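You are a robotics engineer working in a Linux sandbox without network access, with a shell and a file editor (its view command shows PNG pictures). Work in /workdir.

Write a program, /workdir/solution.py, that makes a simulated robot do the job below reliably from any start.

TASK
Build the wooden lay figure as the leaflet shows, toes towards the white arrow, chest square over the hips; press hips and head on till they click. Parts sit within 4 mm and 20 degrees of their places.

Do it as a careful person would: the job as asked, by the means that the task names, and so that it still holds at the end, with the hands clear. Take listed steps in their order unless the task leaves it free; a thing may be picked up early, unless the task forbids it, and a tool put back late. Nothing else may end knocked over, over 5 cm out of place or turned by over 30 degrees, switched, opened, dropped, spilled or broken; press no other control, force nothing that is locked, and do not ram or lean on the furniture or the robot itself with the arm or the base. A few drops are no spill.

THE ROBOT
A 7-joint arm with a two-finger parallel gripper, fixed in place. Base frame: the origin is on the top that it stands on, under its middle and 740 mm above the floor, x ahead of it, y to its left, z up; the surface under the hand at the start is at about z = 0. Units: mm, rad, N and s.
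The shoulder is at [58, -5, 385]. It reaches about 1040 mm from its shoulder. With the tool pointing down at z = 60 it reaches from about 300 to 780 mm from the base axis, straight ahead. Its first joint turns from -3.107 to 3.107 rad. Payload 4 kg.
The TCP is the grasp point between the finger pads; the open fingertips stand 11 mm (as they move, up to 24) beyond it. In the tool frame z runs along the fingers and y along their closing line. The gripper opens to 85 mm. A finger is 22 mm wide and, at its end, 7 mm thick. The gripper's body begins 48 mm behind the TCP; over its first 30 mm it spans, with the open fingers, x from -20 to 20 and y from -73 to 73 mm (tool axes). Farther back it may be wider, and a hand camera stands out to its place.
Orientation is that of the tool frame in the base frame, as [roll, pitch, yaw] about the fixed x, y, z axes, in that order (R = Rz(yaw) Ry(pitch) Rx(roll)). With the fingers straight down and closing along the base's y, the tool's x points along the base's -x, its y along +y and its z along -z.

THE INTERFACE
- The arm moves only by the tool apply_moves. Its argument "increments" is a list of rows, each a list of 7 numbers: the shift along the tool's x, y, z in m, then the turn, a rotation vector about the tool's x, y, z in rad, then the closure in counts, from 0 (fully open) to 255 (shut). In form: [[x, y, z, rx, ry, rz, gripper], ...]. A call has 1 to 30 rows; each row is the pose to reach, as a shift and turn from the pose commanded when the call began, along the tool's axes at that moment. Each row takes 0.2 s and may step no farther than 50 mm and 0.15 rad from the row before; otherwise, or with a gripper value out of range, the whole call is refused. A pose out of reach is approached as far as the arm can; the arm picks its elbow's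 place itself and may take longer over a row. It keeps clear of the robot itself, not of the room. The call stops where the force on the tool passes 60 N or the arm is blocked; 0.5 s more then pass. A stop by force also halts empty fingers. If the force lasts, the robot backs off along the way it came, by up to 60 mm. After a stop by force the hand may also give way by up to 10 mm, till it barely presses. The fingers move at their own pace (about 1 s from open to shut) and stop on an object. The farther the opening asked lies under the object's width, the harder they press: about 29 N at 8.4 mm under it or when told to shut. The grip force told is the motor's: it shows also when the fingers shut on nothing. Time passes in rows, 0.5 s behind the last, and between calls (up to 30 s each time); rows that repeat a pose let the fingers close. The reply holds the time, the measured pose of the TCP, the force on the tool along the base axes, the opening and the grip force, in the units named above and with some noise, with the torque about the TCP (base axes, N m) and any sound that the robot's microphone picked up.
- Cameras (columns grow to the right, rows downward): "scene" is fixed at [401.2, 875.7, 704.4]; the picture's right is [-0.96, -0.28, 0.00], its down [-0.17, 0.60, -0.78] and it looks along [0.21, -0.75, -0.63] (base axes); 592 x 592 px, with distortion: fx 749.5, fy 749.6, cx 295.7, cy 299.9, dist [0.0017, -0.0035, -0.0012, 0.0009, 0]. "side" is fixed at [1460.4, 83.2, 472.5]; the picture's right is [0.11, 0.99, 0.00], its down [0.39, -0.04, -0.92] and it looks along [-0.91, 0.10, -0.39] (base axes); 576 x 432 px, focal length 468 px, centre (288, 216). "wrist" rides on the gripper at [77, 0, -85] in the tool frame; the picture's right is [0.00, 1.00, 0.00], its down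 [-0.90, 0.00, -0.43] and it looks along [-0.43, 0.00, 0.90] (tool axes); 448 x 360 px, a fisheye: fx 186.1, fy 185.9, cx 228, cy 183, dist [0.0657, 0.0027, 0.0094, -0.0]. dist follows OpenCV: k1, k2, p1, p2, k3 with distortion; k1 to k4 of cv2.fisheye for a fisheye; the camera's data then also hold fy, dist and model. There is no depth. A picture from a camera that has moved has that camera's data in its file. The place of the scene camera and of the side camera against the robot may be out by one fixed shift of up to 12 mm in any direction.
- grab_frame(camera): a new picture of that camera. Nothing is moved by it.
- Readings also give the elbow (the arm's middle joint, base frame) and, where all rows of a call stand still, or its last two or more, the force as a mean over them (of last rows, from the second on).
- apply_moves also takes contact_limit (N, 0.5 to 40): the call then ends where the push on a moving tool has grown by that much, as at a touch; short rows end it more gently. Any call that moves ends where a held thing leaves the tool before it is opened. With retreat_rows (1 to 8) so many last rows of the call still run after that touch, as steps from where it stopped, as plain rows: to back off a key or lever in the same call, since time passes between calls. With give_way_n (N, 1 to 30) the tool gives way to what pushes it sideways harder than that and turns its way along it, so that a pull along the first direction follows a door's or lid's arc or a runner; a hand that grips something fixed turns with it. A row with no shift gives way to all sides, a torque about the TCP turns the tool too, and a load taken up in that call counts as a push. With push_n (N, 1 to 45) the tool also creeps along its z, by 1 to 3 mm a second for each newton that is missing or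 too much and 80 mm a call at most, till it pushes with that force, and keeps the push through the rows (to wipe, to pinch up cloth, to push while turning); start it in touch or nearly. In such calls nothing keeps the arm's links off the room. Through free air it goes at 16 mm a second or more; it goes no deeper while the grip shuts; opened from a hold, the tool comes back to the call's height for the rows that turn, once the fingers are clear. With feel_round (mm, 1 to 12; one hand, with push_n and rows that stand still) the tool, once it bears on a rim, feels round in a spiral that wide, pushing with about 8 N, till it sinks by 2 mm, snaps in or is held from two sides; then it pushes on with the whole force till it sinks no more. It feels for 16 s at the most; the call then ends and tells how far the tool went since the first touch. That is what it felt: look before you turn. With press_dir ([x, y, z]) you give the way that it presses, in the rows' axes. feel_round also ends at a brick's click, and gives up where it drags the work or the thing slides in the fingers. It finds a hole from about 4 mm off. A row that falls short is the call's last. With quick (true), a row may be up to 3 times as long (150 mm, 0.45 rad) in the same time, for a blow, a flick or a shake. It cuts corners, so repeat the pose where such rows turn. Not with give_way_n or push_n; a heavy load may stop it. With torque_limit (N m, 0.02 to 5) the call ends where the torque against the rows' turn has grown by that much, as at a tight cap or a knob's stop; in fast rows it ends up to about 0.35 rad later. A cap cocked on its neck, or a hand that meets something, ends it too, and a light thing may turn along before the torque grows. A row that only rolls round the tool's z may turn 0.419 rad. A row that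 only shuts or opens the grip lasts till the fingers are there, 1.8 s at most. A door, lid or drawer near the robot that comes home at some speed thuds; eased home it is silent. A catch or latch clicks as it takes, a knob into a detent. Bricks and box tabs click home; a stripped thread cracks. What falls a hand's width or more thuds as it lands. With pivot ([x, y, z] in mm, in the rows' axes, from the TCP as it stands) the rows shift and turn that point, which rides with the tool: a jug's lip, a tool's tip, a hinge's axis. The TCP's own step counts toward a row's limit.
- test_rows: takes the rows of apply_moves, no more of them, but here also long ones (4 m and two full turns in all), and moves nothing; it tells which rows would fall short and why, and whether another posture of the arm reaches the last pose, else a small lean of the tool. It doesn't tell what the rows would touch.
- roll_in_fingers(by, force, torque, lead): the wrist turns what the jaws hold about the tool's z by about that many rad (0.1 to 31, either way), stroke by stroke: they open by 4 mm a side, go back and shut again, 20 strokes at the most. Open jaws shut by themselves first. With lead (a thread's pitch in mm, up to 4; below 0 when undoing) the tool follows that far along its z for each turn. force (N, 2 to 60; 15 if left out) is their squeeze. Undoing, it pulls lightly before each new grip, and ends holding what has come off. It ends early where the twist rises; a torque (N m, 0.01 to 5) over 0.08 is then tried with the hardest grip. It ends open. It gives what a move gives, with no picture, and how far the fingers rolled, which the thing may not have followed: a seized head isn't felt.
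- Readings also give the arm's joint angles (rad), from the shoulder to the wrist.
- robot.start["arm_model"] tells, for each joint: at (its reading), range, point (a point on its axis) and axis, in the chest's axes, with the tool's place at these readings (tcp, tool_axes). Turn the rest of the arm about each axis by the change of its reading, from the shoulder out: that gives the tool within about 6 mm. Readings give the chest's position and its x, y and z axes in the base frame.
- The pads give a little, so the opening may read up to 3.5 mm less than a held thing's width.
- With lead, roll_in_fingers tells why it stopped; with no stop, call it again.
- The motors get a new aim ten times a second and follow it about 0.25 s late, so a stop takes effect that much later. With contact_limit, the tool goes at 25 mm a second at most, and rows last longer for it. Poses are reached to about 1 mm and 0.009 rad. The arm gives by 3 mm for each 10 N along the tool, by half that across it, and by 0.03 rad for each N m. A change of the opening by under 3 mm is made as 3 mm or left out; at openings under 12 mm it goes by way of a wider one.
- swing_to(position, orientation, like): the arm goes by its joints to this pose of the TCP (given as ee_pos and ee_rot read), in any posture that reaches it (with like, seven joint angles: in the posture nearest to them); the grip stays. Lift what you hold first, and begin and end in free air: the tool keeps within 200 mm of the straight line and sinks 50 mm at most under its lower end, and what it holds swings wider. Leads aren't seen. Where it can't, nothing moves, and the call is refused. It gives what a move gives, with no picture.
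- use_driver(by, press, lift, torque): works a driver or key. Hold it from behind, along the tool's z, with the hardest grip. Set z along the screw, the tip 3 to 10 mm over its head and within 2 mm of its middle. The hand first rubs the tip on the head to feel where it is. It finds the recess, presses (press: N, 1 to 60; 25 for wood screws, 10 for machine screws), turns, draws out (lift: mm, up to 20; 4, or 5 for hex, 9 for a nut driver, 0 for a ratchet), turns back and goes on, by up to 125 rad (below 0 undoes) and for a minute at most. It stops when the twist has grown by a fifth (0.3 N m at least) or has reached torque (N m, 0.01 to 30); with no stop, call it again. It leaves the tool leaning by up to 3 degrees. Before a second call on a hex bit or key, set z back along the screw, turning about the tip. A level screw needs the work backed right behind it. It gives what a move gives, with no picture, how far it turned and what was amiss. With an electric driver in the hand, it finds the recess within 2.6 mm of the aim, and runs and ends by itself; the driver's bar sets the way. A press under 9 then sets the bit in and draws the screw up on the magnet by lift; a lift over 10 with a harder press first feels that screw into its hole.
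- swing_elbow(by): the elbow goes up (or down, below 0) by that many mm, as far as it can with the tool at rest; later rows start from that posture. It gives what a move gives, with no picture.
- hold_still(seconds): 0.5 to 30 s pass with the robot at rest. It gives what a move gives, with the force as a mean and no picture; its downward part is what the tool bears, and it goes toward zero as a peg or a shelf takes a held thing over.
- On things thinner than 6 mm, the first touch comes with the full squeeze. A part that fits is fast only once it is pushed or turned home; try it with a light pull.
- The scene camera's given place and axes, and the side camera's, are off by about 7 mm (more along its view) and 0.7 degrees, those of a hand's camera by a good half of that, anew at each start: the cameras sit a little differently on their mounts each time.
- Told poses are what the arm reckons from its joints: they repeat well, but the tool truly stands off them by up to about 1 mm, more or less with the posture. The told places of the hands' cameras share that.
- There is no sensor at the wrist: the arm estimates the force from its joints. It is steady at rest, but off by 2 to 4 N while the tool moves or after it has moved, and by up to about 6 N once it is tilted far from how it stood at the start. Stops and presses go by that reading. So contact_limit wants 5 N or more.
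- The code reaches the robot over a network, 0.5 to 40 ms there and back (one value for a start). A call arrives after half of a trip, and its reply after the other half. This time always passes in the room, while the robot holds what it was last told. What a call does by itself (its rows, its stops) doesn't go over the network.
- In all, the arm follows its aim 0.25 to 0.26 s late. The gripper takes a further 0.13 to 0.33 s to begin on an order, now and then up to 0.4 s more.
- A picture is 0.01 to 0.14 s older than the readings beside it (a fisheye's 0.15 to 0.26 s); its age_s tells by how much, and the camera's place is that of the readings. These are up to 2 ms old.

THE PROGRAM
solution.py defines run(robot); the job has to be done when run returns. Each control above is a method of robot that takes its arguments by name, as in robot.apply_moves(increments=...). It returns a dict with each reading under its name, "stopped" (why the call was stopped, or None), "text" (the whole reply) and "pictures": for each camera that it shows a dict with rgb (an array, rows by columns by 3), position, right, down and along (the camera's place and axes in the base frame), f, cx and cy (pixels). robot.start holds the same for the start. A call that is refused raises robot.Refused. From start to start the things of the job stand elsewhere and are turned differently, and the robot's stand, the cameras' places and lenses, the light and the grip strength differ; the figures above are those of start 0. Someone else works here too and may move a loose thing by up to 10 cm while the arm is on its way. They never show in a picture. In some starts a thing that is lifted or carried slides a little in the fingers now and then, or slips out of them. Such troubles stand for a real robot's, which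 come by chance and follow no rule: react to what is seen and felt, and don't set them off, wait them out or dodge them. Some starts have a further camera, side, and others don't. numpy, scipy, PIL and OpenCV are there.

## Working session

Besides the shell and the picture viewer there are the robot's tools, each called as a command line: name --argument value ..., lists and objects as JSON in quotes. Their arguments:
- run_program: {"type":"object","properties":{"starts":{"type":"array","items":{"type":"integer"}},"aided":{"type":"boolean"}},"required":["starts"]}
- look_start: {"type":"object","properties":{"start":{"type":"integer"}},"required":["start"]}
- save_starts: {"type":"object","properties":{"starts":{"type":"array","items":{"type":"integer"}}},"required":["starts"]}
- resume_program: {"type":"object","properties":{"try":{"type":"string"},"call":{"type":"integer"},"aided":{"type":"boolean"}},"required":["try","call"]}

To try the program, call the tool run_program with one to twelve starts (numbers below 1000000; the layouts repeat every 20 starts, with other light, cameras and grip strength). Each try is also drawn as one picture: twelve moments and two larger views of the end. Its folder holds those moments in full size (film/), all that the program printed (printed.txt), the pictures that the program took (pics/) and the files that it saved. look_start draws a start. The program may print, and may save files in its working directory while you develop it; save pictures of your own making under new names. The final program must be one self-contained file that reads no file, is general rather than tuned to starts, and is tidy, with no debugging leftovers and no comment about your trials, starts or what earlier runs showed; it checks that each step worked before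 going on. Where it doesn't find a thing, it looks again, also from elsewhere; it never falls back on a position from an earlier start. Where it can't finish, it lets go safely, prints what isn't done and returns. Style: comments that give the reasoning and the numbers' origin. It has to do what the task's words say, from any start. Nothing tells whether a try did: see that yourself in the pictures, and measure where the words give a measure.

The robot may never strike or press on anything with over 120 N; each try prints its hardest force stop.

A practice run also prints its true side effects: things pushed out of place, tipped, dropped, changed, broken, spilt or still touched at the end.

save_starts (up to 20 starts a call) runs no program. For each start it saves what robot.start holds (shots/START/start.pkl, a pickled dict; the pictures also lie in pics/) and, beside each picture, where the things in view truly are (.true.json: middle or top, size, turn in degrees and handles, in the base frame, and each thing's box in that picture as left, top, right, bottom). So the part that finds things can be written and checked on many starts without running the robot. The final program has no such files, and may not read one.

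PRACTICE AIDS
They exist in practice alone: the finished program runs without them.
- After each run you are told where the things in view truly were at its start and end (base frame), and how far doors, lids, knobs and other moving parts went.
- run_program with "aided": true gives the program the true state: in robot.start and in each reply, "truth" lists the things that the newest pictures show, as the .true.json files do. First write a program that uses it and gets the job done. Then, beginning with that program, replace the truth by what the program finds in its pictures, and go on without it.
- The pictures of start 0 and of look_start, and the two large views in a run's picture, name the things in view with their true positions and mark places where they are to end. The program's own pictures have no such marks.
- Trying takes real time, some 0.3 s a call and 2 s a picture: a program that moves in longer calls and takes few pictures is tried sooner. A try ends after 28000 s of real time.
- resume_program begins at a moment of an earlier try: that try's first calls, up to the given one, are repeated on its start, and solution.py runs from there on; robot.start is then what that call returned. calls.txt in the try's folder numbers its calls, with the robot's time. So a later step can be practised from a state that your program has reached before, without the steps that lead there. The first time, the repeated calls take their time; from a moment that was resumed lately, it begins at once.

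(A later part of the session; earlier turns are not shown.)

```bash
cd /workdir; ls runs/034_start164; wc -l runs/034_start164/calls.txt; sed -n 1,260p runs/034_start164/calls.txt | cut -c1-110 | awk '{printf "%s | ", $0; if (NR%2==0) print ""}' | head -140
```

```text
calls.txt
film.png
printed.txt
solution.py
3441 runs/034_start164/calls.txt
1 0.9 s apply_moves | 2 1.9 s hold_still | 
3 1.9 s grab_frame | 4 3.0 s hold_still | 
5 3.0 s grab_frame | 6 6.6 s swing_to | 
7 9.8 s swing_to | 8 10.8 s hold_still | 
9 10.8 s grab_frame | 10 14.9 s swing_to | 
11 15.9 s hold_still | 12 15.9 s grab_frame | 
13 20.2 s swing_to | 14 21.2 s hold_still | 
15 21.2 s grab_frame | 16 22.2 s swing_to | 
17 26.7 s swing_to | 18 31.1 s swing_to | 
19 35.5 s swing_to | 20 36.4 s swing_to | 
21 37.4 s hold_still | 22 37.4 s grab_frame | 
23 40.0 s swing_to | 24 42.6 s swing_to | 
25 43.6 s hold_still | 26 43.6 s grab_frame | 
27 48.0 s swing_to | 28 49.0 s hold_still | 
29 49.0 s grab_frame | 30 52.3 s swing_to | 
31 53.3 s hold_still | 32 53.3 s grab_frame | 
33 55.7 s swing_to | 34 56.7 s hold_still | 
35 56.7 s grab_frame | 36 59.9 s swing_to | 
37 60.9 s hold_still | 38 60.9 s grab_frame | 
39 64.2 s swing_to | 40 67.1 s swing_to | 
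41 68.1 s hold_still | 42 68.1 s grab_frame | 
43 71.0 s swing_to | 44 72.0 s hold_still | 
45 72.0 s grab_frame | 46 73.8 s swing_to | 
47 74.8 s hold_still | 48 74.8 s grab_frame | 
49 76.8 s swing_to | 50 77.8 s hold_still | 
51 77.8 s grab_frame | 52 80.9 s swing_to | 
53 83.8 s swing_to | 54 84.8 s hold_still | 
55 84.8 s grab_frame | 56 86.4 s swing_to | 
57 87.4 s hold_still | 58 87.4 s grab_frame | 
59 89.0 s swing_to | 60 90.0 s hold_still | 
61 90.0 s grab_frame | 62 121.5 s apply_moves | 
63 124.5 s swing_to | 64 125.5 s hold_still | 
65 125.5 s grab_frame | 66 126.8 s swing_to | 
67 127.9 s apply_moves | 68 128.9 s hold_still | 
69 128.9 s grab_frame | 70 130.6 s apply_moves | 
71 131.6 s hold_still | 72 131.6 s grab_frame | 
73 132.7 s apply_moves | 74 133.7 s hold_still | 
75 133.7 s grab_frame | 76 134.9 s apply_moves | 
77 137.2 s apply_moves | 78 138.5 s apply_moves | 
79 139.5 s hold_still | 80 141.6 s apply_moves | 
81 142.6 s hold_still | 82 142.6 s grab_frame | 
83 144.4 s swing_to | 84 147.4 s swing_to | 
85 148.7 s swing_to | 86 149.7 s hold_still | 
87 149.7 s grab_frame | 88 151.8 s apply_moves | 
89 153.7 s apply_moves | 90 155.2 s apply_moves | 
91 158.1 s apply_moves | 92 160.2 s swing_to | 
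93 164.0 s swing_to | 94 167.8 s swing_to | 
95 171.5 s swing_to | 96 175.2 s swing_to | 
97 176.6 s swing_to | 98 177.6 s hold_still | 
99 177.6 s grab_frame | 100 178.8 s swing_to | 
101 179.9 s apply_moves | 102 180.9 s hold_still | 
103 180.9 s grab_frame | 104 183.0 s apply_moves | 
105 184.0 s hold_still | 106 184.0 s grab_frame | 
107 185.1 s apply_moves | 108 186.1 s hold_still | 
109 186.1 s grab_frame | 110 187.9 s apply_moves | 
111 190.2 s apply_moves | 112 191.5 s apply_moves | 
113 192.5 s hold_still | 114 194.6 s apply_moves | 
115 195.6 s hold_still | 116 195.6 s grab_frame | 
117 199.9 s swing_to | 118 204.0 s swing_to | 
119 208.1 s swing_to | 120 209.4 s apply_moves | 
121 210.4 s hold_still | 122 210.4 s grab_frame | 
123 211.9 s apply_moves | 124 212.9 s hold_still | 
125 212.9 s grab_frame | 126 214.2 s apply_moves | 
127 215.2 s hold_still | 128 215.2 s grab_frame | 
129 217.1 s apply_moves | 130 218.1 s hold_still | 
131 218.1 s grab_frame | 132 219.0 s apply_moves | 
133 221.7 s apply_moves | 134 222.8 s apply_moves | 
135 224.1 s apply_moves | 136 225.6 s apply_moves | 
137 226.8 s apply_moves | 138 227.8 s hold_still | 
139 227.8 s grab_frame | 140 229.3 s apply_moves | 
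141 230.3 s hold_still | 142 230.3 s grab_frame | 
143 231.4 s apply_moves | 144 232.4 s hold_still | 
145 232.4 s grab_frame | 146 239.4 s swing_to | 
147 240.4 s hold_still | 148 240.4 s grab_frame | 
149 243.8 s swing_to | 150 247.2 s swing_to | 
151 250.5 s swing_to | 152 251.5 s hold_still | 
153 251.5 s grab_frame | 154 252.6 s swing_to | 
155 255.0 s swing_to | 156 257.4 s swing_to | 
157 258.3 s swing_to | 158 259.3 s hold_still | 
159 259.4 s grab_frame | 160 260.4 s swing_to | 
161 263.2 s swing_to | 162 266.1 s swing_to | 
163 266.9 s swing_to | 164 267.9 s hold_still | 
165 267.9 s grab_frame | 166 277.9 s swing_to | 
167 281.9 s swing_to | 168 283.2 s swing_to | 
169 284.2 s hold_still | 170 284.2 s grab_frame | 
171 287.5 s swing_to | 172 290.8 s swing_to | 
173 294.0 s swing_to | 174 295.0 s hold_still | 
175 295.0 s grab_frame | 176 296.1 s swing_to | 
177 298.6 s swing_to | 178 300.9 s swing_to | 
179 301.9 s swing_to | 180 302.9 s hold_still | 
181 302.9 s grab_frame | 182 303.9 s swing_to | 
183 306.7 s swing_to | 184 309.6 s swing_to | 
185 310.4 s swing_to | 186 311.4 s hold_still | 
187 311.4 s grab_frame | 188 316.6 s apply_moves | 
189 317.6 s swing_to | 190 319.8 s swing_to | 
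191 322.0 s swing_to | 192 323.2 s swing_to | 
193 324.4 s apply_moves | 194 325.4 s hold_still | 
195 325.4 s grab_frame | 196 326.7 s apply_moves | 
197 327.7 s hold_still | 198 327.7 s grab_frame | 
199 328.8 s apply_moves | 200 329.8 s hold_still | 
201 329.8 s grab_frame | 202 331.9 s apply_moves | 
203 334.2 s apply_moves | 204 335.3 s apply_moves | 
205 336.3 s hold_still | 206 338.4 s apply_moves | 
207 339.5 s apply_moves | 208 341.0 s apply_moves | 
209 342.1 s apply_moves | 210 343.1 s hold_still | 
211 343.1 s grab_frame | 212 344.4 s apply_moves | 
213 345.4 s hold_still | 214 345.4 s grab_frame | 
215 346.5 s apply_moves | 216 347.5 s hold_still | 
217 347.5 s grab_frame | 218 350.3 s swing_to | 
219 353.4 s swing_to | 220 356.6 s swing_to | 
221 357.7 s swing_to | 222 358.7 s hold_still | 
223 358.7 s grab_frame | 224 360.1 s swing_to | 
225 364.5 s swing_to | 226 368.9 s swing_to | 
227 369.9 s swing_to | 228 370.9 s hold_still | 
229 370.9 s grab_frame | 230 371.9 s swing_to | 
231 374.3 s swing_to | 232 376.7 s swing_to | 
233 377.8 s swing_to | 234 378.8 s hold_still | 
235 378.8 s grab_frame | 236 379.8 s swing_to | 
237 382.6 s swing_to | 238 385.5 s swing_to | 
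239 386.3 s swing_to | 240 387.3 s hold_still | 
241 387.3 s grab_frame | 242 392.5 s apply_moves | 
243 393.6 s swing_to | 244 395.8 s swing_to | 
245 398.0 s swing_to | 246 399.2 s swing_to | 
247 400.4 s apply_moves | 248 401.4 s hold_still | 
249 401.4 s grab_frame | 250 402.7 s apply_moves | 
251 403.7 s hold_still | 252 403.7 s grab_frame | 
253 404.8 s apply_moves | 254 405.8 s hold_still | 
255 405.8 s grab_frame | 256 408.2 s apply_moves | 
257 410.5 s apply_moves | 258 411.8 s apply_moves | 
259 412.8 s hold_still | 260 415.3 s apply_moves | 
```

```bash
cd /workdir; ls runs/033_start144 runs/033_start144/pics 2>/dev/null | head; cat w/dev_hook.py; sed -n 260,620p runs/034_start164/calls.txt | awk '{n=$4; sub("apply_moves","m",n); sub("hold_still","h",n); sub("grab_frame","P",n); sub("swing_to","s",n); if (NR%20==1) printf "\n%s(%s): ", $1,$2; printf "%s ", n}'
```

```text
runs/033_start144:
calls.txt
film.png
printed.txt
solution.py

import pickle, time, traceback, io, os
np.set_printoptions(suppress=True, precision=2, linewidth=200)
NOTES=[]
def note(*a):
    NOTES.append(' '.join(str(np.round(x,2)) if isinstance(x,(float,np.ndarray,np.floating)) else str(x) for x in a))
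    with open('notes.txt','a') as f: f.write('%d %s\n'%(Rec.me.n if Rec.me else 0,NOTES[-1]))
def gap6(a,b):
    return b[:3,3]-a[:3,3], np.degrees(rotvec(b@inv(a)))
def extra(r):
    std=('clock','ee_','force','mean force','ft_t','gripper_','joint','elbow','chest')
    return ' | '.join(l for l in r['text'].split('\n') if not l.startswith(std))
class Rec:
    me=None
    def __init__(s,robot,n=0): s.r=robot; s.start=robot.start; s.Refused=robot.Refused; s.n=n; s.log=[]; s.t=0; Rec.me=s
    def __getattr__(s,name):
        f=getattr(s.r,name)
        def g(**k):
            s.n+=1; t=time.time()
            r=f(**k); s.t+=time.time()-t
            s.log.append((s.n,name,k,{a:b for a,b in r.items() if a not in('pictures',)}))
            return r
        return g
class Pk(pickle.Pickler):
    def persistent_id(s,o):
        if isinstance(o,type) and globals().get(o.__name__) is o and o.__module__==View.__module__: return ('c',o.__name__)
        if isinstance(o,Shape): return ('s',[k for k,v in SHAPES.items() if v is o][0])
        if isinstance(o,Rec): return ('r',0)
class Un(pickle.Unpickler):
    def persistent_load(s,p): return globals()[p[1]] if p[0]=='c' else SHAPES[p[1]] if p[0]=='s' else Rec.me
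def _get(s):
    d=dict(s.__dict__); d.update(field=None,lab=None); d['rgb']=cv2.imencode('.png',s.rgb)[1]; return d
def _set(s,d):
    s.__dict__.update(d); s.rgb=cv2.imdecode(d['rgb'],1)
    s.lab=cv2.GaussianBlur(cv2.cvtColor(s.rgb.astype(np.float32)/255,cv2.COLOR_RGB2Lab),(0,0),0.6)*np.float32([1,2,2])
View.__getstate__,View.__setstate__=_get,_set
def dump(o,f):
    with open(f,'wb') as h: Pk(h,4).dump(o)
def undump(f): return Un(open(f,'rb')).load()
ALLVIEWS=[]
def _cp(s):
    o=View.__new__(View); o.__dict__.update(s.__dict__); return o
View.__copy__=_cp
class Frozen:
    def __init__(s,d): s.d=d
    def thaw(s):
        o=View.__new__(View); _set(o,s.d); return o
_look=Driver.look
def look(s,camera='wrist'):
    v=_look(s,camera); v.n=Rec.me.n; ALLVIEWS.append(Frozen(_get(v))); return v
Driver.look=look
def blockers(d,t,w,skip=()):
    o=[(getattr(k,'kind',k),round(float(d.room.gap(t,swept(w),c)),1)) for k,c in d.room.clouds.items() if k not in skip]
    return ' '.join('%s:%s'%x for x in o if x[1]<6)+' floor:%.1f'%d.room.floor_gap(t,swept(w))
def desc(p):
    if not p: return 'NONE'
    g=p.put.place.poses[p.put.index]
    return 'c%.1f(%.1f %.1f) L%d,%d d%d o%.0f-%.0f'%(p.cost,p.pick.cost,p.put.cost,np.degrees(angle((p.part.pose@p.pick.reach)[:3,2],-Z)),np.degrees(angle((g@p.pick.grasp)[:3,2],-Z)),p.put.drop,p.pick.opening,p.pick.width)+("" if np.allclose(p.pick.reach,p.pick.grasp) else "skew%d"%np.degrees(np.linalg.norm(rotvec(inv(p.pick.reach)@p.pick.grasp))))

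260(415.3): m m m m h P m h P m h P s s s s h P s s 
280(445.7): s s h P s s s s h P s s s s h P m s s s 
300(475.9): s m h P m h P m h P m m m h m m m m h P 
320(497.5): m h P m h P s s s s h P s s s s h P s s 
340(529.8): s s h P s s s s h P m s s s s h P s m h 
360(558.4): P m h P m h P m m m h m h P s s s s m h 
380(587.7): P m h P m h P m h P m m m m m m h P m h 
400(612.0): P m h P m s m h P m h P m h P m m m h m 
420(635.2): m m m m h P m h P m h P m s m h P m h P 
440(655.1): m h P m m m h m m m m m h P m h P m h P 
460(678.6): m s m h P m h P m h P m m m h m m m m m 
480(699.6): h P m h P m h P m s s h P s m h P m h P 
500(725.2): m h P m m m h m h P s s s m h P m h P m 
520(749.5): h P m h P m m m m m m h P m h P m h P m 
540(773.2): s h P s m h P m h P m h P m m m h m h P 
560(794.6): s s s m h P m h P m h P m h P m m m m m 
580(822.3): m h P m h P m h P m s s s s m h P m h P 
600(849.2): m h P m m m h m m m m m h P m h P m h P 
620(869.7): m 
```

```bash
cd /workdir; cat src/k_survey.py src/i_parts.py
```

```text
# --------------------------------------------------------------------------
# Looking the table over
# --------------------------------------------------------------------------

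def camera_poses(eye, target, rolls=12, dips=(0.0, 0.25, 0.5)):
    """Tool poses that put the wrist camera at eye and show target, clear of the fingers.

    A dip shows the target that far above the picture's middle. Gives (dip, pose) pairs.
    """
    straight = axes(X if abs(unit(target - eye)[0]) < 0.9 else Y, target - eye, eye)
    return [(dip, straight @ turn(Z * roll) @ turn(-X * dip) @ inv(MOUNT))
            for roll in np.arange(rolls) * 2 * np.pi / rolls for dip in dips]


class Survey:
    """Looks the table over: the board, the stand, what is in the way, and the camera's own mounting."""

    def __init__(self, driver):
        self.driver, self.room = driver, driver.room
        self.views = []  # the wrist camera's pictures of the first look
        self.scene = self.board = None
        self.holder, self.pins = Body("holder", np.eye(4)), Body("pins", np.eye(4))
        self.stand, self.leaflet = Body("stand", np.eye(4)), Body("leaflet", np.eye(4))

    def views_from(self, spots):
        """Pictures for (eye, target) pairs, each from as near to its eye as the arm gets.

        A pair may have a third entry: the direction in which the camera should stand off the hand.
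        """
        views = []
        for eye, target, *side in spots:
            for nearer in (0, 50, 110):
                moved = eye + nearer * (0.3 * Z - unit(eye * [1, 1, 0]))
                choices = [(0.5 * abs(dip - 0.3) + 0.3 * angle(T[:3, 2], -Z)
                            + sum(1.5 * angle(T[:3, 0], way) for way in side), T)
                           for dip, T in camera_poses(moved, target)]
                if self.driver.go_to_any(choices):
                    views.append(self.driver.look())
                    break
        return views

    def find_board(self):
        """Find the board and the stand from high up: first roughly, then from right above."""
        driver, room, wrist = self.driver, self.room, self.driver.mountings["wrist"]
        # Till the leaflet is found, nothing below its height of 265 mm counts as free.
        room.clouds["unseen"] = grid(span(150, 1000, 15), span(-900, 900, 15), [268])
        driver.glide(shift(Z * max(0, 335 - driver.tool[2, 3])) @ driver.tool)
        again, self.views, wrist.error = bool(self.views), [driver.look()], np.eye(4)
        if again:
            ways = map(heading, np.array([-0.6, 0, 0.6]) + driver.random.uniform(-0.3, 0.3))
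            self.views += self.views_from((450 * way + 480 * Z, 560 * way) for way in ways)
        self.scene = driver.look("scene")
        board = find_board([self.scene, *self.views])
        self.views += self.views_from(apply(board.pose, [[x, 0, 430], [x / 2, 0, 0]]) for x in (-130, 130))
        board = find_board([self.scene, *self.views])
        fit([board], self.views, reaches=(8, 6, 4, 3), hold=standing, mounting=wrist)
        orient_board(self.views, board)
        self.board, self.stand.pose = board, find_stand(self.views[-2:], board).pose
        self.settle((4, 3, 2))
        room.board, room.stand = self.board, self.stand
        self.find_leaflet()
        # Till the parts and the cloth are found, nothing below their height counts as free.
        room.clouds["unseen"] = apply(board.pose, grid(span(-650, 650, 15), span(-250, 350, 15), [115]))
        self.note_fixtures()

    def settle(self, reaches):
        """Fit stand, board and the wrist camera's mounting to all pictures. A wrong place matches under 40%."""
        wrist = self.driver.mountings["wrist"]
        matches = fit([self.stand, self.board], self.views, (), reaches, hold=standing, mounting=wrist)
        note("settle", matches)
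        if matches.min() < 0.6:
            raise Trouble("the board and the stand were not made out")

    def find_leaflet(self):
        """Where the leaflet is not made out for sure, all the strip behind the board is kept out of."""
        self.leaflet.pose = find_leaflet([self.scene, *self.views], self.board).pose
        self.room.clouds["strip"] = apply(self.board.pose, box_points([-400, 150, 0], [400, 380, 265], 12))
        if fit([self.leaflet], self.views, reaches=(8, 6, 4, 4, 3, 2, 2), hold=standing)[0] > 0.3:
            del self.room.clouds["strip"]

    def note_fixtures(self):
        self.holder.pose = self.pins.pose = self.board.pose
        self.room.note(self.holder, self.pins, self.stand, self.leaflet)
        rim = box_points([*-BOARD_HALF, BOARD_TOP], [*BOARD_HALF, BOARD_TOP], 3)
        self.room.clouds["rim"] = apply(self.board.pose, rim[np.isclose(np.abs(rim[:, :2]), BOARD_HALF).any(1)])

    def calibrate(self):
        """See the stand from four sides, the hand rolled and tilted differently each time."""
        middle = apply(self.stand.pose, 60 * Z)
        sides = [self.stand.pose[:3, :3] @ heading(np.pi / 4 + k * np.pi / 2) for k in range(4)]
        self.views += self.views_from((middle + 120 * side + 180 * Z, middle, side) for side in sides)
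        self.settle((6, 4, 3, 2, 2))
        # Only the arrow tells the stand's front from its back, and it shows best in these pictures.
        turned = [Body("stand", self.stand.pose @ turn(Z * yaw)) for yaw in (0, np.pi)]
        self.stand.pose = turned[fit(turned, self.views, reaches=(2,), hold=standing).argmax()].pose

    def around(self, spot):
        """Pictures of a spot and 150 mm round it, from four sides."""
        return self.views_from((spot * [1, 1, 0] + 90 * heading(k * np.pi / 2) + 250 * Z, spot) for k in range(4))

    def circle(self, stand, top):
        """Pictures of a figure of this height: from four sides above its top, and from two before its feet."""
        spots = [(k * np.pi / 2 + np.pi / 4, top + 50, top - 70) for k in range(4)]
        spots += [(yaw - np.pi / 2, 170, 60) for yaw in (-0.7, 0.7) if top > 180]
        return self.views_from(apply(stand, [160 * heading(yaw) + Z * eye, Z * target]) for yaw, eye, target in spots)

    def overview(self, length=350, back=105, front=-125):
        """Pictures from 285 mm up, in two rows along the board, by default to 30 mm past its ends."""
        spots = [(x, y) for y, way in ((back, -1), (front, 1)) for x in way * span(-length, length, 175)]
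        return self.views_from(apply(self.board.pose, [[x, y, 285], [0.85 * x, 0.6 * y, 0]]) for x, y in spots)

    def first_look(self):
        """Find the board and what stands on and behind it; gives the pictures in which to look for the parts."""
        self.find_board()
        far = len(self.views)
        self.calibrate()
        self.views += self.overview()
        self.settle((3, 2, 2))
        self.find_leaflet()
        self.note_fixtures()
        return self.views[far:]


# --------------------------------------------------------------------------
# Finding the parts: try their outlines all over the table, then fit the likeliest places.
# Only edges count, since light and colour cast can give wood, board and table the same colour.
# --------------------------------------------------------------------------

# 300 directions spread evenly over the sphere, on a spiral that turns by the golden angle.
SIGHTS = np.array([np.sqrt(1 - z * z) * heading(2.39996 * k) + z * Z for k, z in enumerate(np.linspace(-1, 1, 300))])
SLANTS = 12  # edge directions that are told apart
PAD = 60     # px round an edge map, for outlines that leave the picture


@functools.lru_cache(maxsize=None)
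def outline_table(kind):
    """For each of SIGHTS, 40 points of the part's outline and 40 just outside them; thin steel counts a third."""
    shape, table = SHAPES[kind], []
    for sight in SIGHTS:
        points, normals, colours = shape.outline(shape.middle + 280 * sight, 0.006)
        keep = np.flatnonzero((colours != "steel") | (np.arange(len(points)) % 3 == 0))
        keep = keep[np.linspace(0, len(keep) - 1, 40).astype(int)]
        table.append([points[keep], points[keep] + 0.5 * normals[keep]])
    return np.array(table)


def edge_maps(view):
    """For each slant, how surely (0 to 250) such an edge lies within a pixel; all above the grain count alike."""
    lab, field = cv2.GaussianBlur(view.lab, (0, 0), 0.6), view.open_field()
    slope = np.gradient(lab, axis=1) + 1j * np.gradient(lab, axis=0)
    power = (np.abs(slope) ** 2).sum(2)
    # Squaring doubles the angle, so that it doesn't matter which side of an edge is the brighter.
    edges = (slope ** 2).sum(2) / (ndimage.maximum_filter(power, 5) + 4 * np.median(power[field]) + 1e-3)
    edges = np.pad(edges * field, PAD)
    # An edge counts for the slants within 27 degrees of its own: 0.6 is the cosine of twice that.
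    maps = [(edges * np.exp(-2j * np.pi * k / SLANTS)).real - 0.6 * np.abs(edges) for k in range(SLANTS)]
    return np.uint8(250 * ndimage.maximum_filter(np.maximum(maps, 0) / 0.4, (1, 3, 3)))


def turned_rests(kind):
    """A part's rest poses at all yaws that look different, in steps that move its ends by 5 mm."""
    poses = []
    for rest in rest_poses(kind):
        upright = abs(rest[2, 2]) > 0.9
        full = 0.1 if upright and kind in ROUND else np.pi if upright and kind in TWINS else 2 * np.pi
        poses += [turn(Z * yaw) @ rest for yaw in np.arange(0, full, 5 / SHAPES[kind].radius)]
    return np.array(poses)


def scan(kind, maps, board, low, high):
    """Poses of a part in a box (low and high x and y in the board's frame), best supported by edges first.

    The box is cut into tiles of 45 mm, over which an outline keeps its shape and only shifts.
    """
    poses, table, found = turned_rests(kind), outline_table(kind), []
    for corner in grid(np.arange(low[0], high[0], 45), np.arange(low[1], high[1], 45), [0]):
        spots = corner + grid(range(0, 45, 3), range(0, 45, 3), [0])
        # Near the board's rim a part may lie half on it.
        spots[:, 2] = BOARD_TOP * np.clip(0.5 + (BOARD_HALF - np.abs(spots[:, :2])).min(1) / 30, 0, 1)
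        spots = apply(board.pose, spots)
        middle, score = spots.mean(0), 0
        views = nearest_views(maps, middle, 4)
        if len(views) < 2:
            continue
        for view in views:
            outlines = table[((view.eye - middle) @ poses[:, :3, :3] @ SIGHTS.T).argmax(1)]
            uv = view.project(outlines @ poses[:, None, :3, :3].swapaxes(2, 3) + poses[:, None, None, :3, 3] + middle)
            slants = np.round(np.angle((uv[:, 1] - uv[:, 0]) @ [1, 1j]) * SLANTS / np.pi) % SLANTS
            edges = maps[view]
            cells = np.round(uv[:, 0] + PAD) @ [1, edges.shape[2]] + slants * edges[0].size
            moves = np.round(view.project(spots + 15 * Z) - view.project(middle + 15 * Z)) @ [1, edges.shape[2]]
            score = score + edges.take(np.int32(cells)[..., None] + np.int32(moves), mode="clip").sum(1, np.int32)
        found += [(score[i].max() / len(views), shift(spots[score[i].argmax()]) @ poses[i])
                  for i in np.argsort(-score.max(1))[:12]]
    return np.array([pose for _, pose in sorted(found, key=lambda one: -one[0])]).reshape(-1, 4, 4)


def pose_gap(kind, pose, poses):
    """How far the ends of a part lie apart between poses; turns that leave it looking the same don't count."""
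    shape = SHAPES[kind]
    ends = shape.middle + shape.half * np.vstack([np.eye(3), -np.eye(3)])[[2, 5] if kind in ROUND else slice(None)]
    there = ends @ poses[..., :3, :3].swapaxes(-1, -2) + poses[..., None, :3, 3]
    return np.min([np.linalg.norm(there - apply(pose @ twin, ends), axis=-1).max(-1) for twin in twins(kind)], 0)


def nearest_views(views, point, count=5):
    """The nearest pictures that show the point; past the second, none from much farther off than the first."""
    seeing = sorted(((np.linalg.norm(view.eye - point), view) for view in views if view.shows(point[None], 12)[0]),
                    key=lambda pair: pair[0])
    return [view for i, (distance, view) in enumerate(seeing[:count]) if i < 2 or distance < 1.55 * seeing[0][0]]


def rivals(body):
    """Poses that fill nearly the same room as the body's, and so may be mistaken for it."""
    if body.kind == "arm":
        others = [turn(Z * roll, LIMB_X * X) for roll in np.radians([30, 60, 120, 150, 180, 210, 240, 300, 330])]
        others += [shift(6 * Z), shift(-6 * Z), turn(np.pi * X, -41 * Z), turn(np.pi * Y, [LIMB_X, 0, -41])]
    elif body.kind == "shin":
        others = [turn(Z * roll) for roll in np.arange(1, 6) * np.pi / 3]
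    elif body.kind in ("head", "ball"):
        middle = (27 if body.kind == "head" else 8) * Z
        others = [turn(tilt * heading(k * np.pi / 2), middle) for tilt in (0.35, 0.8) for k in range(4)]
    else:
        others = [turn(np.pi * X, 13 * Z if body.kind == "hips" else body.shape.middle)]
    return [Body(body.kind, body.pose @ other) for other in others]


def best_fit(body, views, others):
    """Fit the body and its rivals to the pictures, and keep the pose that matches best."""
    before = body.pose
    for _ in range(3):
        tried = [body] + rivals(body)
        matches = [fit([one], views, others, (4, 3, 2, 2), (4, 0.2))[0] for one in tried]
        best = int(np.argmax(np.add(matches, 0.01 * (np.arange(len(tried)) == 0))))
        body.pose, body.match = tried[best].pose, matches[best]
        if best == 0:
            break
    body.pose = nearest_alike(body.kind, body.pose, before)
    return body


def tidy(part):
    """Give a round part the frame that rest_poses would: the ball's z axis up, and a lying one's y axis up."""
    if part.kind == "ball" and part.pose[2, 2] < 0:
        part.pose = part.pose @ TWINS["ball"][1]
    if part.kind in ROUND and abs(part.pose[2, 2]) < 0.99:
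        part.pose = axes(Z, part.pose[:3, 2], part.pose[:3, 3])
    return part


def best_guess(kind, poses, count, views, others):
    """Fit the first count distinct poses that are free of the other bodies; gives the best match, or None."""
    tried = []
    while len(tried) < count and len(poses):
        body = Body(kind, poses[0])
        poses = poses[pose_gap(kind, body.pose, poses) > 0.25 * body.shape.radius]
        if not any(body.overlaps(other) for other in others):
            body.match = fit([body], nearest_views(views, body.middle), others, (4, 3, 2, 2), (4, 0.2))[0]
            tried.append(body)
    tried = [body for body in tried if body.match > 0.5 and body.seen > 40]
    best = max(tried, key=lambda body: body.match, default=None)
    return best and tidy(best_fit(best, nearest_views(views, best.middle), others))


def find_parts(views, board, low, high, wanted, known):
    """The wanted parts (a list of kinds) that are found in the box, and the best guess at each kind that is not.

    A true part shows an edge along 80% of its outline or more; clutter gives 60% at the most.
    """
    maps = {view: edge_maps(view) for view in views}
    poses = {kind: scan(kind, maps, board, low, high) for kind in set(wanted)}
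    found, guesses, wanted = [], {}, list(wanted)
    # A small part's outline may fit a piece of a large one, so the large and the plain cases go first.
    for good, count in ((0.88, 5), (0.7, 14)):
        for kind in ("chest", "hips", "shin", "thigh", "head", "arm", "ball"):
            while kind in wanted:
                best = guesses[kind] = best_guess(kind, poses[kind], count, views, known + found)
                if not best or best.match < good or any(best.overlaps(other) for other in known + found):
                    break
                found.append(best)
                wanted.remove(kind)
    return found, [guesses[kind] for kind in set(wanted) if guesses[kind]]


def yellow_map(view, parts):
    """Where the picture shows yellow cloth, whose green is nearer to its red than that of wood."""
    logs = log_colour(view, 0.7)
    yellow = np.uint8((logs @ [-1, 2, -1] > 0.36) | (np.exp(logs) @ [-1, 2, -1] > 42))
    # Wood that is bright enough to clip the red looks as yellow, so the known parts are blanked out.
    for points in (part.cloud() for part in parts):
        cols, rows = np.round(view.project(points[view.shows(points)])).astype(int).T
        yellow[rows, cols] = 0
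    yellow = cv2.morphologyEx(yellow, cv2.MORPH_OPEN, np.ones((9, 9)))
    return ndimage.binary_fill_holes(cv2.morphologyEx(yellow, cv2.MORPH_CLOSE, np.ones((15, 15))))


def find_cloth(views, board, parts):
    """Points all over the yellow shirts (under 70 mm high), with a low rim of 16 mm for a board under them."""
    ticks = np.arange(-680, 681, 8.0), np.arange(-230, 380, 8.0), np.arange(6, 71, 8.0)
    points = apply(board.pose, grid(*ticks))
    # Cloth is where the pictures agree on yellow; near ones count more.
    values = np.array([on_picture(view, yellow_map(view, parts), points) for view in views])
    weights = np.isfinite(values) / np.array([np.linalg.norm(points - view.eye, axis=1) ** 3 for view in views])
    cloth = ((weights * np.nan_to_num(values)).sum(0) > 0.55 * weights.sum(0)) & (np.isfinite(values).sum(0) > 1)
    cloth = cloth.reshape([len(t) for t in ticks])
    # It lies on the table, and covers more of it than the largest part does (35 cells).
    patches = ndimage.label(ndimage.binary_opening(cloth[..., :3].any(2), np.ones((3, 3))))[0]
    cloth &= ((patches > 0) & (np.bincount(patches.ravel())[patches] > 50))[..., None]
    cloth = np.flip(np.logical_or.accumulate(np.flip(cloth, 2), 2), 2)
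    cloth[..., 0] = ndimage.binary_dilation(cloth[..., 0], np.ones((5, 5)))
    return points[(cloth & ~ndimage.binary_erosion(cloth)).ravel()]
```

```bash
cd /workdir; cp solution.py bak/solution_keep.py; cat > solution.py <<'EOF'
def run(robot):
    print(robot.start["text"][:600])
    for cam in ("wrist", "scene"):
        r = robot.grab_frame(camera=cam)
        for t in r.get("truth", []):
            if "shin" in str(t) or "stand" in str(t):
                print(cam, t)
EOF
```

```text
(no output)
```

resume_program --try "034_start164" --call 145 --aided true

```text
start 164: the program ran to its end; ended at 232 s after 2 calls; force stops 0; side effects: none; picture: runs/035_start164/film.png
truly, at the start (base frame, mm): figure shin middle [684.0, -166.0, 40.0], turned -167.0 degrees; figure thigh middle [818.0, 51.0, 37.0], turned 33.0 degrees; figure shin middle [211.0, 214.0, 9.0], turned 10.0 degrees; figure thigh middle [402.0, 129.0, 37.0], turned -87.0 degrees; figure waist ball middle [859.0, -57.0, 17.0], turned 33.0 degrees; figure chest middle [620.0, 234.0, 34.0], turned -165.0 degrees; figure arm middle [505.0, 363.0, 20.0], turned -92.0 degrees; figure arm middle [475.0, 371.0, 13.0], turned 104.0 degrees; figure hips middle [733.0, -12.0, 19.0], turned -130.0 degrees; figure head middle [318.0, 356.0, 12.0], turned 150.0 degrees; figure stand middle [562.0, 96.0, 80.0], turned 135.0 degrees; lay figure board middle [576.0, 110.0, 55.0], turned 135.0 degrees; lay figure leaflet middle [397.0, -144.0, 133.0], turned 143.0 degrees
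truly, at the end (base frame, mm): figure shin middle [684.0, -166.0, 40.0], turned -167.0 degrees; figure thigh middle [818.0, 51.0, 37.0], turned 33.0 degrees; figure shin middle [561.0, 88.0, 56.0], turned -102.0 degrees; figure thigh middle [402.0, 129.0, 37.0], turned -87.0 degrees; figure waist ball middle [859.0, -57.0, 17.0], turned 33.0 degrees; figure chest middle [620.0, 234.0, 34.0], turned -165.0 degrees; figure arm middle [505.0, 363.0, 20.0], turned -92.0 degrees; figure arm middle [475.0, 371.0, 13.0], turned 104.0 degrees; figure hips middle [733.0, -12.0, 19.0], turned -130.0 degrees; figure head middle [318.0, 356.0, 12.0], turned 150.0 degrees; figure stand middle [562.0, 96.0, 80.0], turned 135.0 degrees; lay figure board middle [576.0, 110.0, 55.0], turned 135.0 degrees; lay figure leaflet middle [397.0, -144.0, 133.0], turned 143.0 degrees
taken
wrist {'name': 'figure shin', 'centre': [684.0, -166.0, 40.0], 'size': [18.0, 39.0, 62.0], 'yaw': -167.0, 'tilt': 0, 'foot_top_z': [9.0, 71.0]}
wrist {'name': 'figure shin', 'centre': [561.0, 88.0, 56.0], 'size': [18.0, 39.0, 62.0], 'yaw': -102.0, 'tilt': 0, 'foot_top_z': [25.0, 87.0]}
wrist {'name': 'figure stand', 'centre': [562.0, 96.0, 80.0], 'size': [110.0, 110.0, 141.0], 'yaw': 135.0, 'tilt': 0, 'foot_top_z': [9.0, 150.0]}
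scene {'name': 'figure shin', 'centre': [684.0, -166.0, 40.0], 'size': [18.0, 39.0, 62.0], 'yaw': -167.0, 'tilt': 0, 'foot_top_z': [9.0, 71.0]}
scene {'name': 'figure shin', 'centre': [561.0, 88.0, 56.0], 'size': [18.0, 39.0, 62.0], 'yaw': -102.0, 'tilt': 0, 'foot_top_z': [25.0, 87.0]}
scene {'name': 'figure stand', 'centre': [562.0, 96.0, 80.0], 'size': [110.0, 110.0, 141.0], 'yaw': 135.0, 'tilt': 0, 'foot_top_z': [9.0, 150.0]}
```

resume_program --try "034_start164" --call 109 --aided true

```text
start 164: the program ran to its end; ended at 186 s after 2 calls; force stops 0; side effects: none; picture: runs/036_start164/film.png
truly, at the start (base frame, mm): figure shin middle [684.0, -166.0, 40.0], turned -167.0 degrees; figure thigh middle [818.0, 51.0, 37.0], turned 33.0 degrees; figure shin middle [211.0, 214.0, 9.0], turned 10.0 degrees; figure thigh middle [402.0, 129.0, 37.0], turned -87.0 degrees; figure waist ball middle [859.0, -57.0, 17.0], turned 33.0 degrees; figure chest middle [620.0, 234.0, 34.0], turned -165.0 degrees; figure arm middle [505.0, 363.0, 20.0], turned -92.0 degrees; figure arm middle [475.0, 371.0, 13.0], turned 104.0 degrees; figure hips middle [733.0, -12.0, 19.0], turned -130.0 degrees; figure head middle [318.0, 356.0, 12.0], turned 150.0 degrees; figure stand middle [562.0, 96.0, 80.0], turned 135.0 degrees; lay figure board middle [576.0, 110.0, 55.0], turned 135.0 degrees; lay figure leaflet middle [397.0, -144.0, 133.0], turned 143.0 degrees
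truly, at the end (base frame, mm): figure shin middle [684.0, -166.0, 40.0], turned -167.0 degrees; figure thigh middle [818.0, 51.0, 37.0], turned 33.0 degrees; figure shin middle [445.0, 276.0, 18.0], turned -60.0 degrees; figure thigh middle [402.0, 129.0, 37.0], turned -87.0 degrees; figure waist ball middle [859.0, -57.0, 17.0], turned 33.0 degrees; figure chest middle [620.0, 234.0, 34.0], turned -165.0 degrees; figure arm middle [505.0, 363.0, 20.0], turned -92.0 degrees; figure arm middle [475.0, 371.0, 13.0], turned 104.0 degrees; figure hips middle [733.0, -12.0, 19.0], turned -130.0 degrees; figure head middle [318.0, 356.0, 12.0], turned 150.0 degrees; lay figure board middle [576.0, 110.0, 55.0], turned 135.0 degrees; figure stand middle [562.0, 96.0, 80.0], turned 135.0 degrees; folded yellow t-shirt middle [120.0, 332.0, 37.0], turned 136.0 degrees; folded yellow t-shirt middle [116.0, 322.0, 16.0], turned 134.0 degrees; shirt board middle [120.0, 325.0, 3.0], turned 135.0 degrees
taken
wrist {'name': 'figure shin', 'centre': [684.0, -166.0, 40.0], 'size': [18.0, 39.0, 62.0], 'yaw': -167.0, 'tilt': 0, 'foot_top_z': [9.0, 71.0]}
wrist {'name': 'figure shin', 'centre': [445.0, 276.0, 18.0], 'size': [18.0, 39.0, 62.0], 'yaw': -60.0, 'tilt': 88, 'foot_top_z': [7.0, 28.0]}
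wrist {'name': 'figure stand', 'centre': [562.0, 96.0, 80.0], 'size': [110.0, 110.0, 141.0], 'yaw': 135.0, 'tilt': 0, 'foot_top_z': [9.0, 150.0]}
scene {'name': 'figure shin', 'centre': [684.0, -166.0, 40.0], 'size': [18.0, 39.0, 62.0], 'yaw': -167.0, 'tilt': 0, 'foot_top_z': [9.0, 71.0]}
scene {'name': 'figure shin', 'centre': [445.0, 276.0, 18.0], 'size': [18.0, 39.0, 62.0], 'yaw': -60.0, 'tilt': 88, 'foot_top_z': [7.0, 28.0]}
scene {'name': 'figure stand', 'centre': [562.0, 96.0, 80.0], 'size': [110.0, 110.0, 141.0], 'yaw': 135.0, 'tilt': 0, 'foot_top_z': [9.0, 150.0]}
```

resume_program --try "034_start164" --call 116 --aided true

```text
start 164: the program ran to its end; ended at 196 s after 2 calls; force stops 0; side effects: figure shin1 is still touched; picture: runs/037_start164/film.png
truly, at the start (base frame, mm): figure shin middle [684.0, -166.0, 40.0], turned -167.0 degrees; figure thigh middle [818.0, 51.0, 37.0], turned 33.0 degrees; figure shin middle [211.0, 214.0, 9.0], turned 10.0 degrees; figure thigh middle [402.0, 129.0, 37.0], turned -87.0 degrees; figure waist ball middle [859.0, -57.0, 17.0], turned 33.0 degrees; figure chest middle [620.0, 234.0, 34.0], turned -165.0 degrees; figure arm middle [505.0, 363.0, 20.0], turned -92.0 degrees; figure arm middle [475.0, 371.0, 13.0], turned 104.0 degrees; figure hips middle [733.0, -12.0, 19.0], turned -130.0 degrees; figure head middle [318.0, 356.0, 12.0], turned 150.0 degrees; figure stand middle [562.0, 96.0, 80.0], turned 135.0 degrees; lay figure board middle [576.0, 110.0, 55.0], turned 135.0 degrees; lay figure leaflet middle [397.0, -144.0, 133.0], turned 143.0 degrees
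truly, at the end (base frame, mm): figure shin middle [684.0, -166.0, 40.0], turned -167.0 degrees; figure thigh middle [818.0, 51.0, 37.0], turned 33.0 degrees; figure shin middle [446.0, 276.0, 58.0], turned -58.0 degrees; figure thigh middle [402.0, 129.0, 37.0], turned -87.0 degrees; figure waist ball middle [859.0, -57.0, 17.0], turned 33.0 degrees; figure chest middle [620.0, 234.0, 34.0], turned -165.0 degrees; figure arm middle [505.0, 363.0, 20.0], turned -92.0 degrees; figure arm middle [475.0, 371.0, 13.0], turned 104.0 degrees; figure hips middle [733.0, -12.0, 19.0], turned -130.0 degrees; figure head middle [318.0, 356.0, 12.0], turned 150.0 degrees; lay figure board middle [576.0, 110.0, 55.0], turned 135.0 degrees; figure stand middle [562.0, 96.0, 80.0], turned 135.0 degrees; folded yellow t-shirt middle [120.0, 332.0, 37.0], turned 136.0 degrees; folded yellow t-shirt middle [116.0, 322.0, 16.0], turned 134.0 degrees; shirt board middle [120.0, 325.0, 3.0], turned 135.0 degrees; lay figure leaflet middle [397.0, -144.0, 133.0], turned 143.0 degrees
taken
wrist {'name': 'figure shin', 'centre': [684.0, -166.0, 40.0], 'size': [18.0, 39.0, 62.0], 'yaw': -167.0, 'tilt': 0, 'foot_top_z': [9.0, 71.0]}
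wrist {'name': 'figure shin', 'centre': [446.0, 276.0, 58.0], 'size': [18.0, 39.0, 62.0], 'yaw': -58.0, 'tilt': 88, 'foot_top_z': [48.0, 69.0]}
wrist {'name': 'figure stand', 'centre': [562.0, 96.0, 80.0], 'size': [110.0, 110.0, 141.0], 'yaw': 135.0, 'tilt': 0, 'foot_top_z': [9.0, 150.0]}
scene {'name': 'figure shin', 'centre': [684.0, -166.0, 40.0], 'size': [18.0, 39.0, 62.0], 'yaw': -167.0, 'tilt': 0, 'foot_top_z': [9.0, 71.0]}
scene {'name': 'figure shin', 'centre': [446.0, 276.0, 58.0], 'size': [18.0, 39.0, 62.0], 'yaw': -58.0, 'tilt': 88, 'foot_top_z': [48.0, 69.0]}
scene {'name': 'figure stand', 'centre': [562.0, 96.0, 80.0], 'size': [110.0, 110.0, 141.0], 'yaw': 135.0, 'tilt': 0, 'foot_top_z': [9.0, 150.0]}
```

resume_program --try "034_start164" --call 128 --aided true

```text
start 164: the program ran to its end; ended at 215 s after 2 calls; force stops 0; side effects: figure shin1 is still touched; picture: runs/038_start164/film.png
truly, at the start (base frame, mm): figure shin middle [684.0, -166.0, 40.0], turned -167.0 degrees; figure thigh middle [818.0, 51.0, 37.0], turned 33.0 degrees; figure shin middle [211.0, 214.0, 9.0], turned 10.0 degrees; figure thigh middle [402.0, 129.0, 37.0], turned -87.0 degrees; figure waist ball middle [859.0, -57.0, 17.0], turned 33.0 degrees; figure chest middle [620.0, 234.0, 34.0], turned -165.0 degrees; figure arm middle [505.0, 363.0, 20.0], turned -92.0 degrees; figure arm middle [475.0, 371.0, 13.0], turned 104.0 degrees; figure hips middle [733.0, -12.0, 19.0], turned -130.0 degrees; figure head middle [318.0, 356.0, 12.0], turned 150.0 degrees; figure stand middle [562.0, 96.0, 80.0], turned 135.0 degrees; lay figure board middle [576.0, 110.0, 55.0], turned 135.0 degrees; lay figure leaflet middle [397.0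, -144.0, 133.0], turned 143.0 degrees
truly, at the end (base frame, mm): figure shin middle [684.0, -166.0, 40.0], turned -167.0 degrees; figure thigh middle [818.0, 51.0, 37.0], turned 33.0 degrees; figure shin middle [558.0, 114.0, 222.0], turned 143.0 degrees; figure thigh middle [402.0, 129.0, 37.0], turned -87.0 degrees; figure waist ball middle [859.0, -57.0, 17.0], turned 33.0 degrees; figure chest middle [620.0, 234.0, 34.0], turned -165.0 degrees; figure arm middle [505.0, 363.0, 20.0], turned -92.0 degrees; figure arm middle [475.0, 371.0, 13.0], turned 104.0 degrees; figure hips middle [733.0, -12.0, 19.0], turned -130.0 degrees; figure head middle [318.0, 356.0, 12.0], turned 150.0 degrees; figure stand middle [562.0, 96.0, 80.0], turned 135.0 degrees; lay figure board middle [576.0, 110.0, 55.0], turned 135.0 degrees; lay figure leaflet middle [397.0, -144.0, 133.0], turned 143.0 degrees
taken
wrist {'name': 'figure shin', 'centre': [684.0, -166.0, 40.0], 'size': [18.0, 39.0, 62.0], 'yaw': -167.0, 'tilt': 0, 'foot_top_z': [9.0, 71.0]}
wrist {'name': 'figure shin', 'centre': [558.0, 114.0, 222.0], 'size': [18.0, 39.0, 62.0], 'yaw': 143.0, 'tilt': 2, 'foot_top_z': [190.0, 253.0]}
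wrist {'name': 'figure stand', 'centre': [562.0, 96.0, 80.0], 'size': [110.0, 110.0, 141.0], 'yaw': 135.0, 'tilt': 0, 'foot_top_z': [9.0, 150.0]}
scene {'name': 'figure shin', 'centre': [684.0, -166.0, 40.0], 'size': [18.0, 39.0, 62.0], 'yaw': -167.0, 'tilt': 0, 'foot_top_z': [9.0, 71.0]}
scene {'name': 'figure shin', 'centre': [558.0, 114.0, 222.0], 'size': [18.0, 39.0, 62.0], 'yaw': 143.0, 'tilt': 2, 'foot_top_z': [190.0, 253.0]}
scene {'name': 'figure stand', 'centre': [562.0, 96.0, 80.0], 'size': [110.0, 110.0, 141.0], 'yaw': 135.0, 'tilt': 0, 'foot_top_z': [9.0, 150.0]}
```

```bash
cd /workdir; cat > solution.py <<'EOF'
def run(robot):
    s = robot.start
    print({k: s[k] for k in ("clock", "ee_pos", "ee_rot", "force", "gripper_width", "gripper_force", "stopped") if k in s})
    for cam in ("wrist", "scene"):
        r = robot.grab_frame(camera=cam)
        print({k: r[k] for k in ("clock", "ee_pos", "ee_rot", "force", "gripper_width", "gripper_force", "stopped") if k in r})
        for t in r.get("truth", []):
            if "shin" in str(t) and t["centre"][1] > 0 and cam == "scene":
                print(cam, t)
EOF
sed -n 384,396p runs/034_start164/calls.txt
```

```text
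384 591.1 s apply_moves
385 592.1 s hold_still
386 592.1 s grab_frame
387 594.0 s apply_moves
388 595.0 s hold_still
389 595.0 s grab_frame
390 596.0 s apply_moves
391 598.9 s apply_moves
392 604.5 s apply_moves
393 605.9 s apply_moves
394 607.4 s apply_moves
395 608.5 s apply_moves
396 609.5 s hold_still
```

resume_program --try "034_start164" --call 133 --aided true

```text
start 164: the program ran to its end; ended at 221 s after 2 calls; force stops 0; side effects: figure shin1 is still touched; picture: runs/039_start164/film.png
truly, at the start (base frame, mm): figure shin middle [684.0, -166.0, 40.0], turned -167.0 degrees; figure thigh middle [818.0, 51.0, 37.0], turned 33.0 degrees; figure shin middle [211.0, 214.0, 9.0], turned 10.0 degrees; figure thigh middle [402.0, 129.0, 37.0], turned -87.0 degrees; figure waist ball middle [859.0, -57.0, 17.0], turned 33.0 degrees; figure chest middle [620.0, 234.0, 34.0], turned -165.0 degrees; figure arm middle [505.0, 363.0, 20.0], turned -92.0 degrees; figure arm middle [475.0, 371.0, 13.0], turned 104.0 degrees; figure hips middle [733.0, -12.0, 19.0], turned -130.0 degrees; figure head middle [318.0, 356.0, 12.0], turned 150.0 degrees; figure stand middle [562.0, 96.0, 80.0], turned 135.0 degrees; lay figure board middle [576.0, 110.0, 55.0], turned 135.0 degrees; lay figure leaflet middle [397.0, -144.0, 133.0], turned 143.0 degrees
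truly, at the end (base frame, mm): figure shin middle [684.0, -166.0, 40.0], turned -167.0 degrees; figure thigh middle [818.0, 51.0, 37.0], turned 33.0 degrees; figure shin middle [559.0, 113.0, 174.0], turned 144.0 degrees; figure thigh middle [402.0, 129.0, 37.0], turned -87.0 degrees; figure waist ball middle [859.0, -57.0, 17.0], turned 33.0 degrees; figure chest middle [620.0, 234.0, 34.0], turned -165.0 degrees; figure arm middle [505.0, 363.0, 20.0], turned -92.0 degrees; figure arm middle [475.0, 371.0, 13.0], turned 104.0 degrees; figure hips middle [733.0, -12.0, 19.0], turned -130.0 degrees; figure head middle [318.0, 356.0, 12.0], turned 150.0 degrees; figure stand middle [562.0, 96.0, 80.0], turned 135.0 degrees; lay figure board middle [576.0, 110.0, 55.0], turned 135.0 degrees; lay figure leaflet middle [397.0, -144.0, 133.0], turned 143.0 degrees
{'clock': 221.4, 'ee_pos': [542.5, 114.3, 194.6], 'ee_rot': [3.14, 0.524, 2.365], 'force': [2.4, 1.6, -1.1], 'gripper_width': 18.0, 'gripper_force': 25.6, 'stopped': None}
{'stopped': None}
{'stopped': None}
scene {'name': 'figure shin', 'centre': [559.0, 113.0, 174.0], 'size': [18.0, 39.0, 62.0], 'yaw': 144.0, 'tilt': 1, 'foot_top_z': [142.0, 205.0]}
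```

resume_program --try "034_start164" --call 134 --aided true

```text
start 164: the program ran to its end; ended at 227 s after 2 calls; force stops 0; side effects: figure shin1 is still touched; picture: runs/040_start164/film.png
truly, at the start (base frame, mm): figure shin middle [684.0, -166.0, 40.0], turned -167.0 degrees; figure thigh middle [818.0, 51.0, 37.0], turned 33.0 degrees; figure shin middle [211.0, 214.0, 9.0], turned 10.0 degrees; figure thigh middle [402.0, 129.0, 37.0], turned -87.0 degrees; figure waist ball middle [859.0, -57.0, 17.0], turned 33.0 degrees; figure chest middle [620.0, 234.0, 34.0], turned -165.0 degrees; figure arm middle [505.0, 363.0, 20.0], turned -92.0 degrees; figure arm middle [475.0, 371.0, 13.0], turned 104.0 degrees; figure hips middle [733.0, -12.0, 19.0], turned -130.0 degrees; figure head middle [318.0, 356.0, 12.0], turned 150.0 degrees; figure stand middle [562.0, 96.0, 80.0], turned 135.0 degrees; lay figure board middle [576.0, 110.0, 55.0], turned 135.0 degrees; lay figure leaflet middle [397.0, -144.0, 133.0], turned 143.0 degrees
truly, at the end (base frame, mm): figure shin middle [684.0, -166.0, 40.0], turned -167.0 degrees; figure thigh middle [818.0, 51.0, 37.0], turned 33.0 degrees; figure shin middle [559.0, 113.0, 57.0], turned 144.0 degrees; figure thigh middle [402.0, 129.0, 37.0], turned -87.0 degrees; figure waist ball middle [859.0, -57.0, 17.0], turned 33.0 degrees; figure chest middle [620.0, 234.0, 34.0], turned -165.0 degrees; figure arm middle [505.0, 363.0, 20.0], turned -92.0 degrees; figure arm middle [475.0, 371.0, 13.0], turned 104.0 degrees; figure hips middle [733.0, -12.0, 19.0], turned -130.0 degrees; figure head middle [318.0, 356.0, 12.0], turned 150.0 degrees; figure stand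 middle [562.0, 96.0, 80.0], turned 135.0 degrees; lay figure board middle [576.0, 110.0, 55.0], turned 135.0 degrees; lay figure leaflet middle [397.0, -144.0, 133.0], turned 143.0 degrees
{'clock': 226.7, 'ee_pos': [543.2, 113.8, 78.0], 'ee_rot': [3.14, 0.525, 2.365], 'force': [1.1, 2.2, 0.9], 'gripper_width': 18.0, 'gripper_force': 25.6, 'stopped': None}
{'stopped': None}
{'stopped': None}
scene {'name': 'figure shin', 'centre': [559.0, 113.0, 57.0], 'size': [18.0, 39.0, 62.0], 'yaw': 144.0, 'tilt': 0, 'foot_top_z': [26.0, 88.0]}
```

resume_program --try "034_start164" --call 135 --aided true

```text
start 164: the program ran to its end; ended at 228 s after 2 calls; force stops 0; side effects: none; picture: runs/041_start164/film.png
truly, at the start (base frame, mm): figure shin middle [684.0, -166.0, 40.0], turned -167.0 degrees; figure thigh middle [818.0, 51.0, 37.0], turned 33.0 degrees; figure shin middle [211.0, 214.0, 9.0], turned 10.0 degrees; figure thigh middle [402.0, 129.0, 37.0], turned -87.0 degrees; figure waist ball middle [859.0, -57.0, 17.0], turned 33.0 degrees; figure chest middle [620.0, 234.0, 34.0], turned -165.0 degrees; figure arm middle [505.0, 363.0, 20.0], turned -92.0 degrees; figure arm middle [475.0, 371.0, 13.0], turned 104.0 degrees; figure hips middle [733.0, -12.0, 19.0], turned -130.0 degrees; figure head middle [318.0, 356.0, 12.0], turned 150.0 degrees; figure stand middle [562.0, 96.0, 80.0], turned 135.0 degrees; lay figure board middle [576.0, 110.0, 55.0], turned 135.0 degrees; lay figure leaflet middle [397.0, -144.0, 133.0], turned 143.0 degrees
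truly, at the end (base frame, mm): figure shin middle [684.0, -166.0, 40.0], turned -167.0 degrees; figure thigh middle [818.0, 51.0, 37.0], turned 33.0 degrees; figure shin middle [559.0, 113.0, 56.0], turned 146.0 degrees; figure thigh middle [402.0, 129.0, 37.0], turned -87.0 degrees; figure waist ball middle [859.0, -57.0, 17.0], turned 33.0 degrees; figure chest middle [620.0, 234.0, 34.0], turned -165.0 degrees; figure arm middle [505.0, 363.0, 20.0], turned -92.0 degrees; figure arm middle [475.0, 371.0, 13.0], turned 104.0 degrees; figure hips middle [733.0, -12.0, 19.0], turned -130.0 degrees; figure head middle [318.0, 356.0, 12.0], turned 150.0 degrees; figure stand middle [562.0, 96.0, 80.0], turned 135.0 degrees; lay figure board middle [576.0, 110.0, 55.0], turned 135.0 degrees; lay figure leaflet middle [397.0, -144.0, 133.0], turned 143.0 degrees
{'clock': 227.8, 'ee_pos': [543.1, 113.7, 77.9], 'ee_rot': [3.14, 0.524, 2.365], 'force': [0.9, 1.9, 1.0], 'gripper_width': 24.5, 'gripper_force': 0.0, 'stopped': None}
{'stopped': None}
{'stopped': None}
scene {'name': 'figure shin', 'centre': [559.0, 113.0, 56.0], 'size': [18.0, 39.0, 62.0], 'yaw': 146.0, 'tilt': 0, 'foot_top_z': [25.0, 87.0]}
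```

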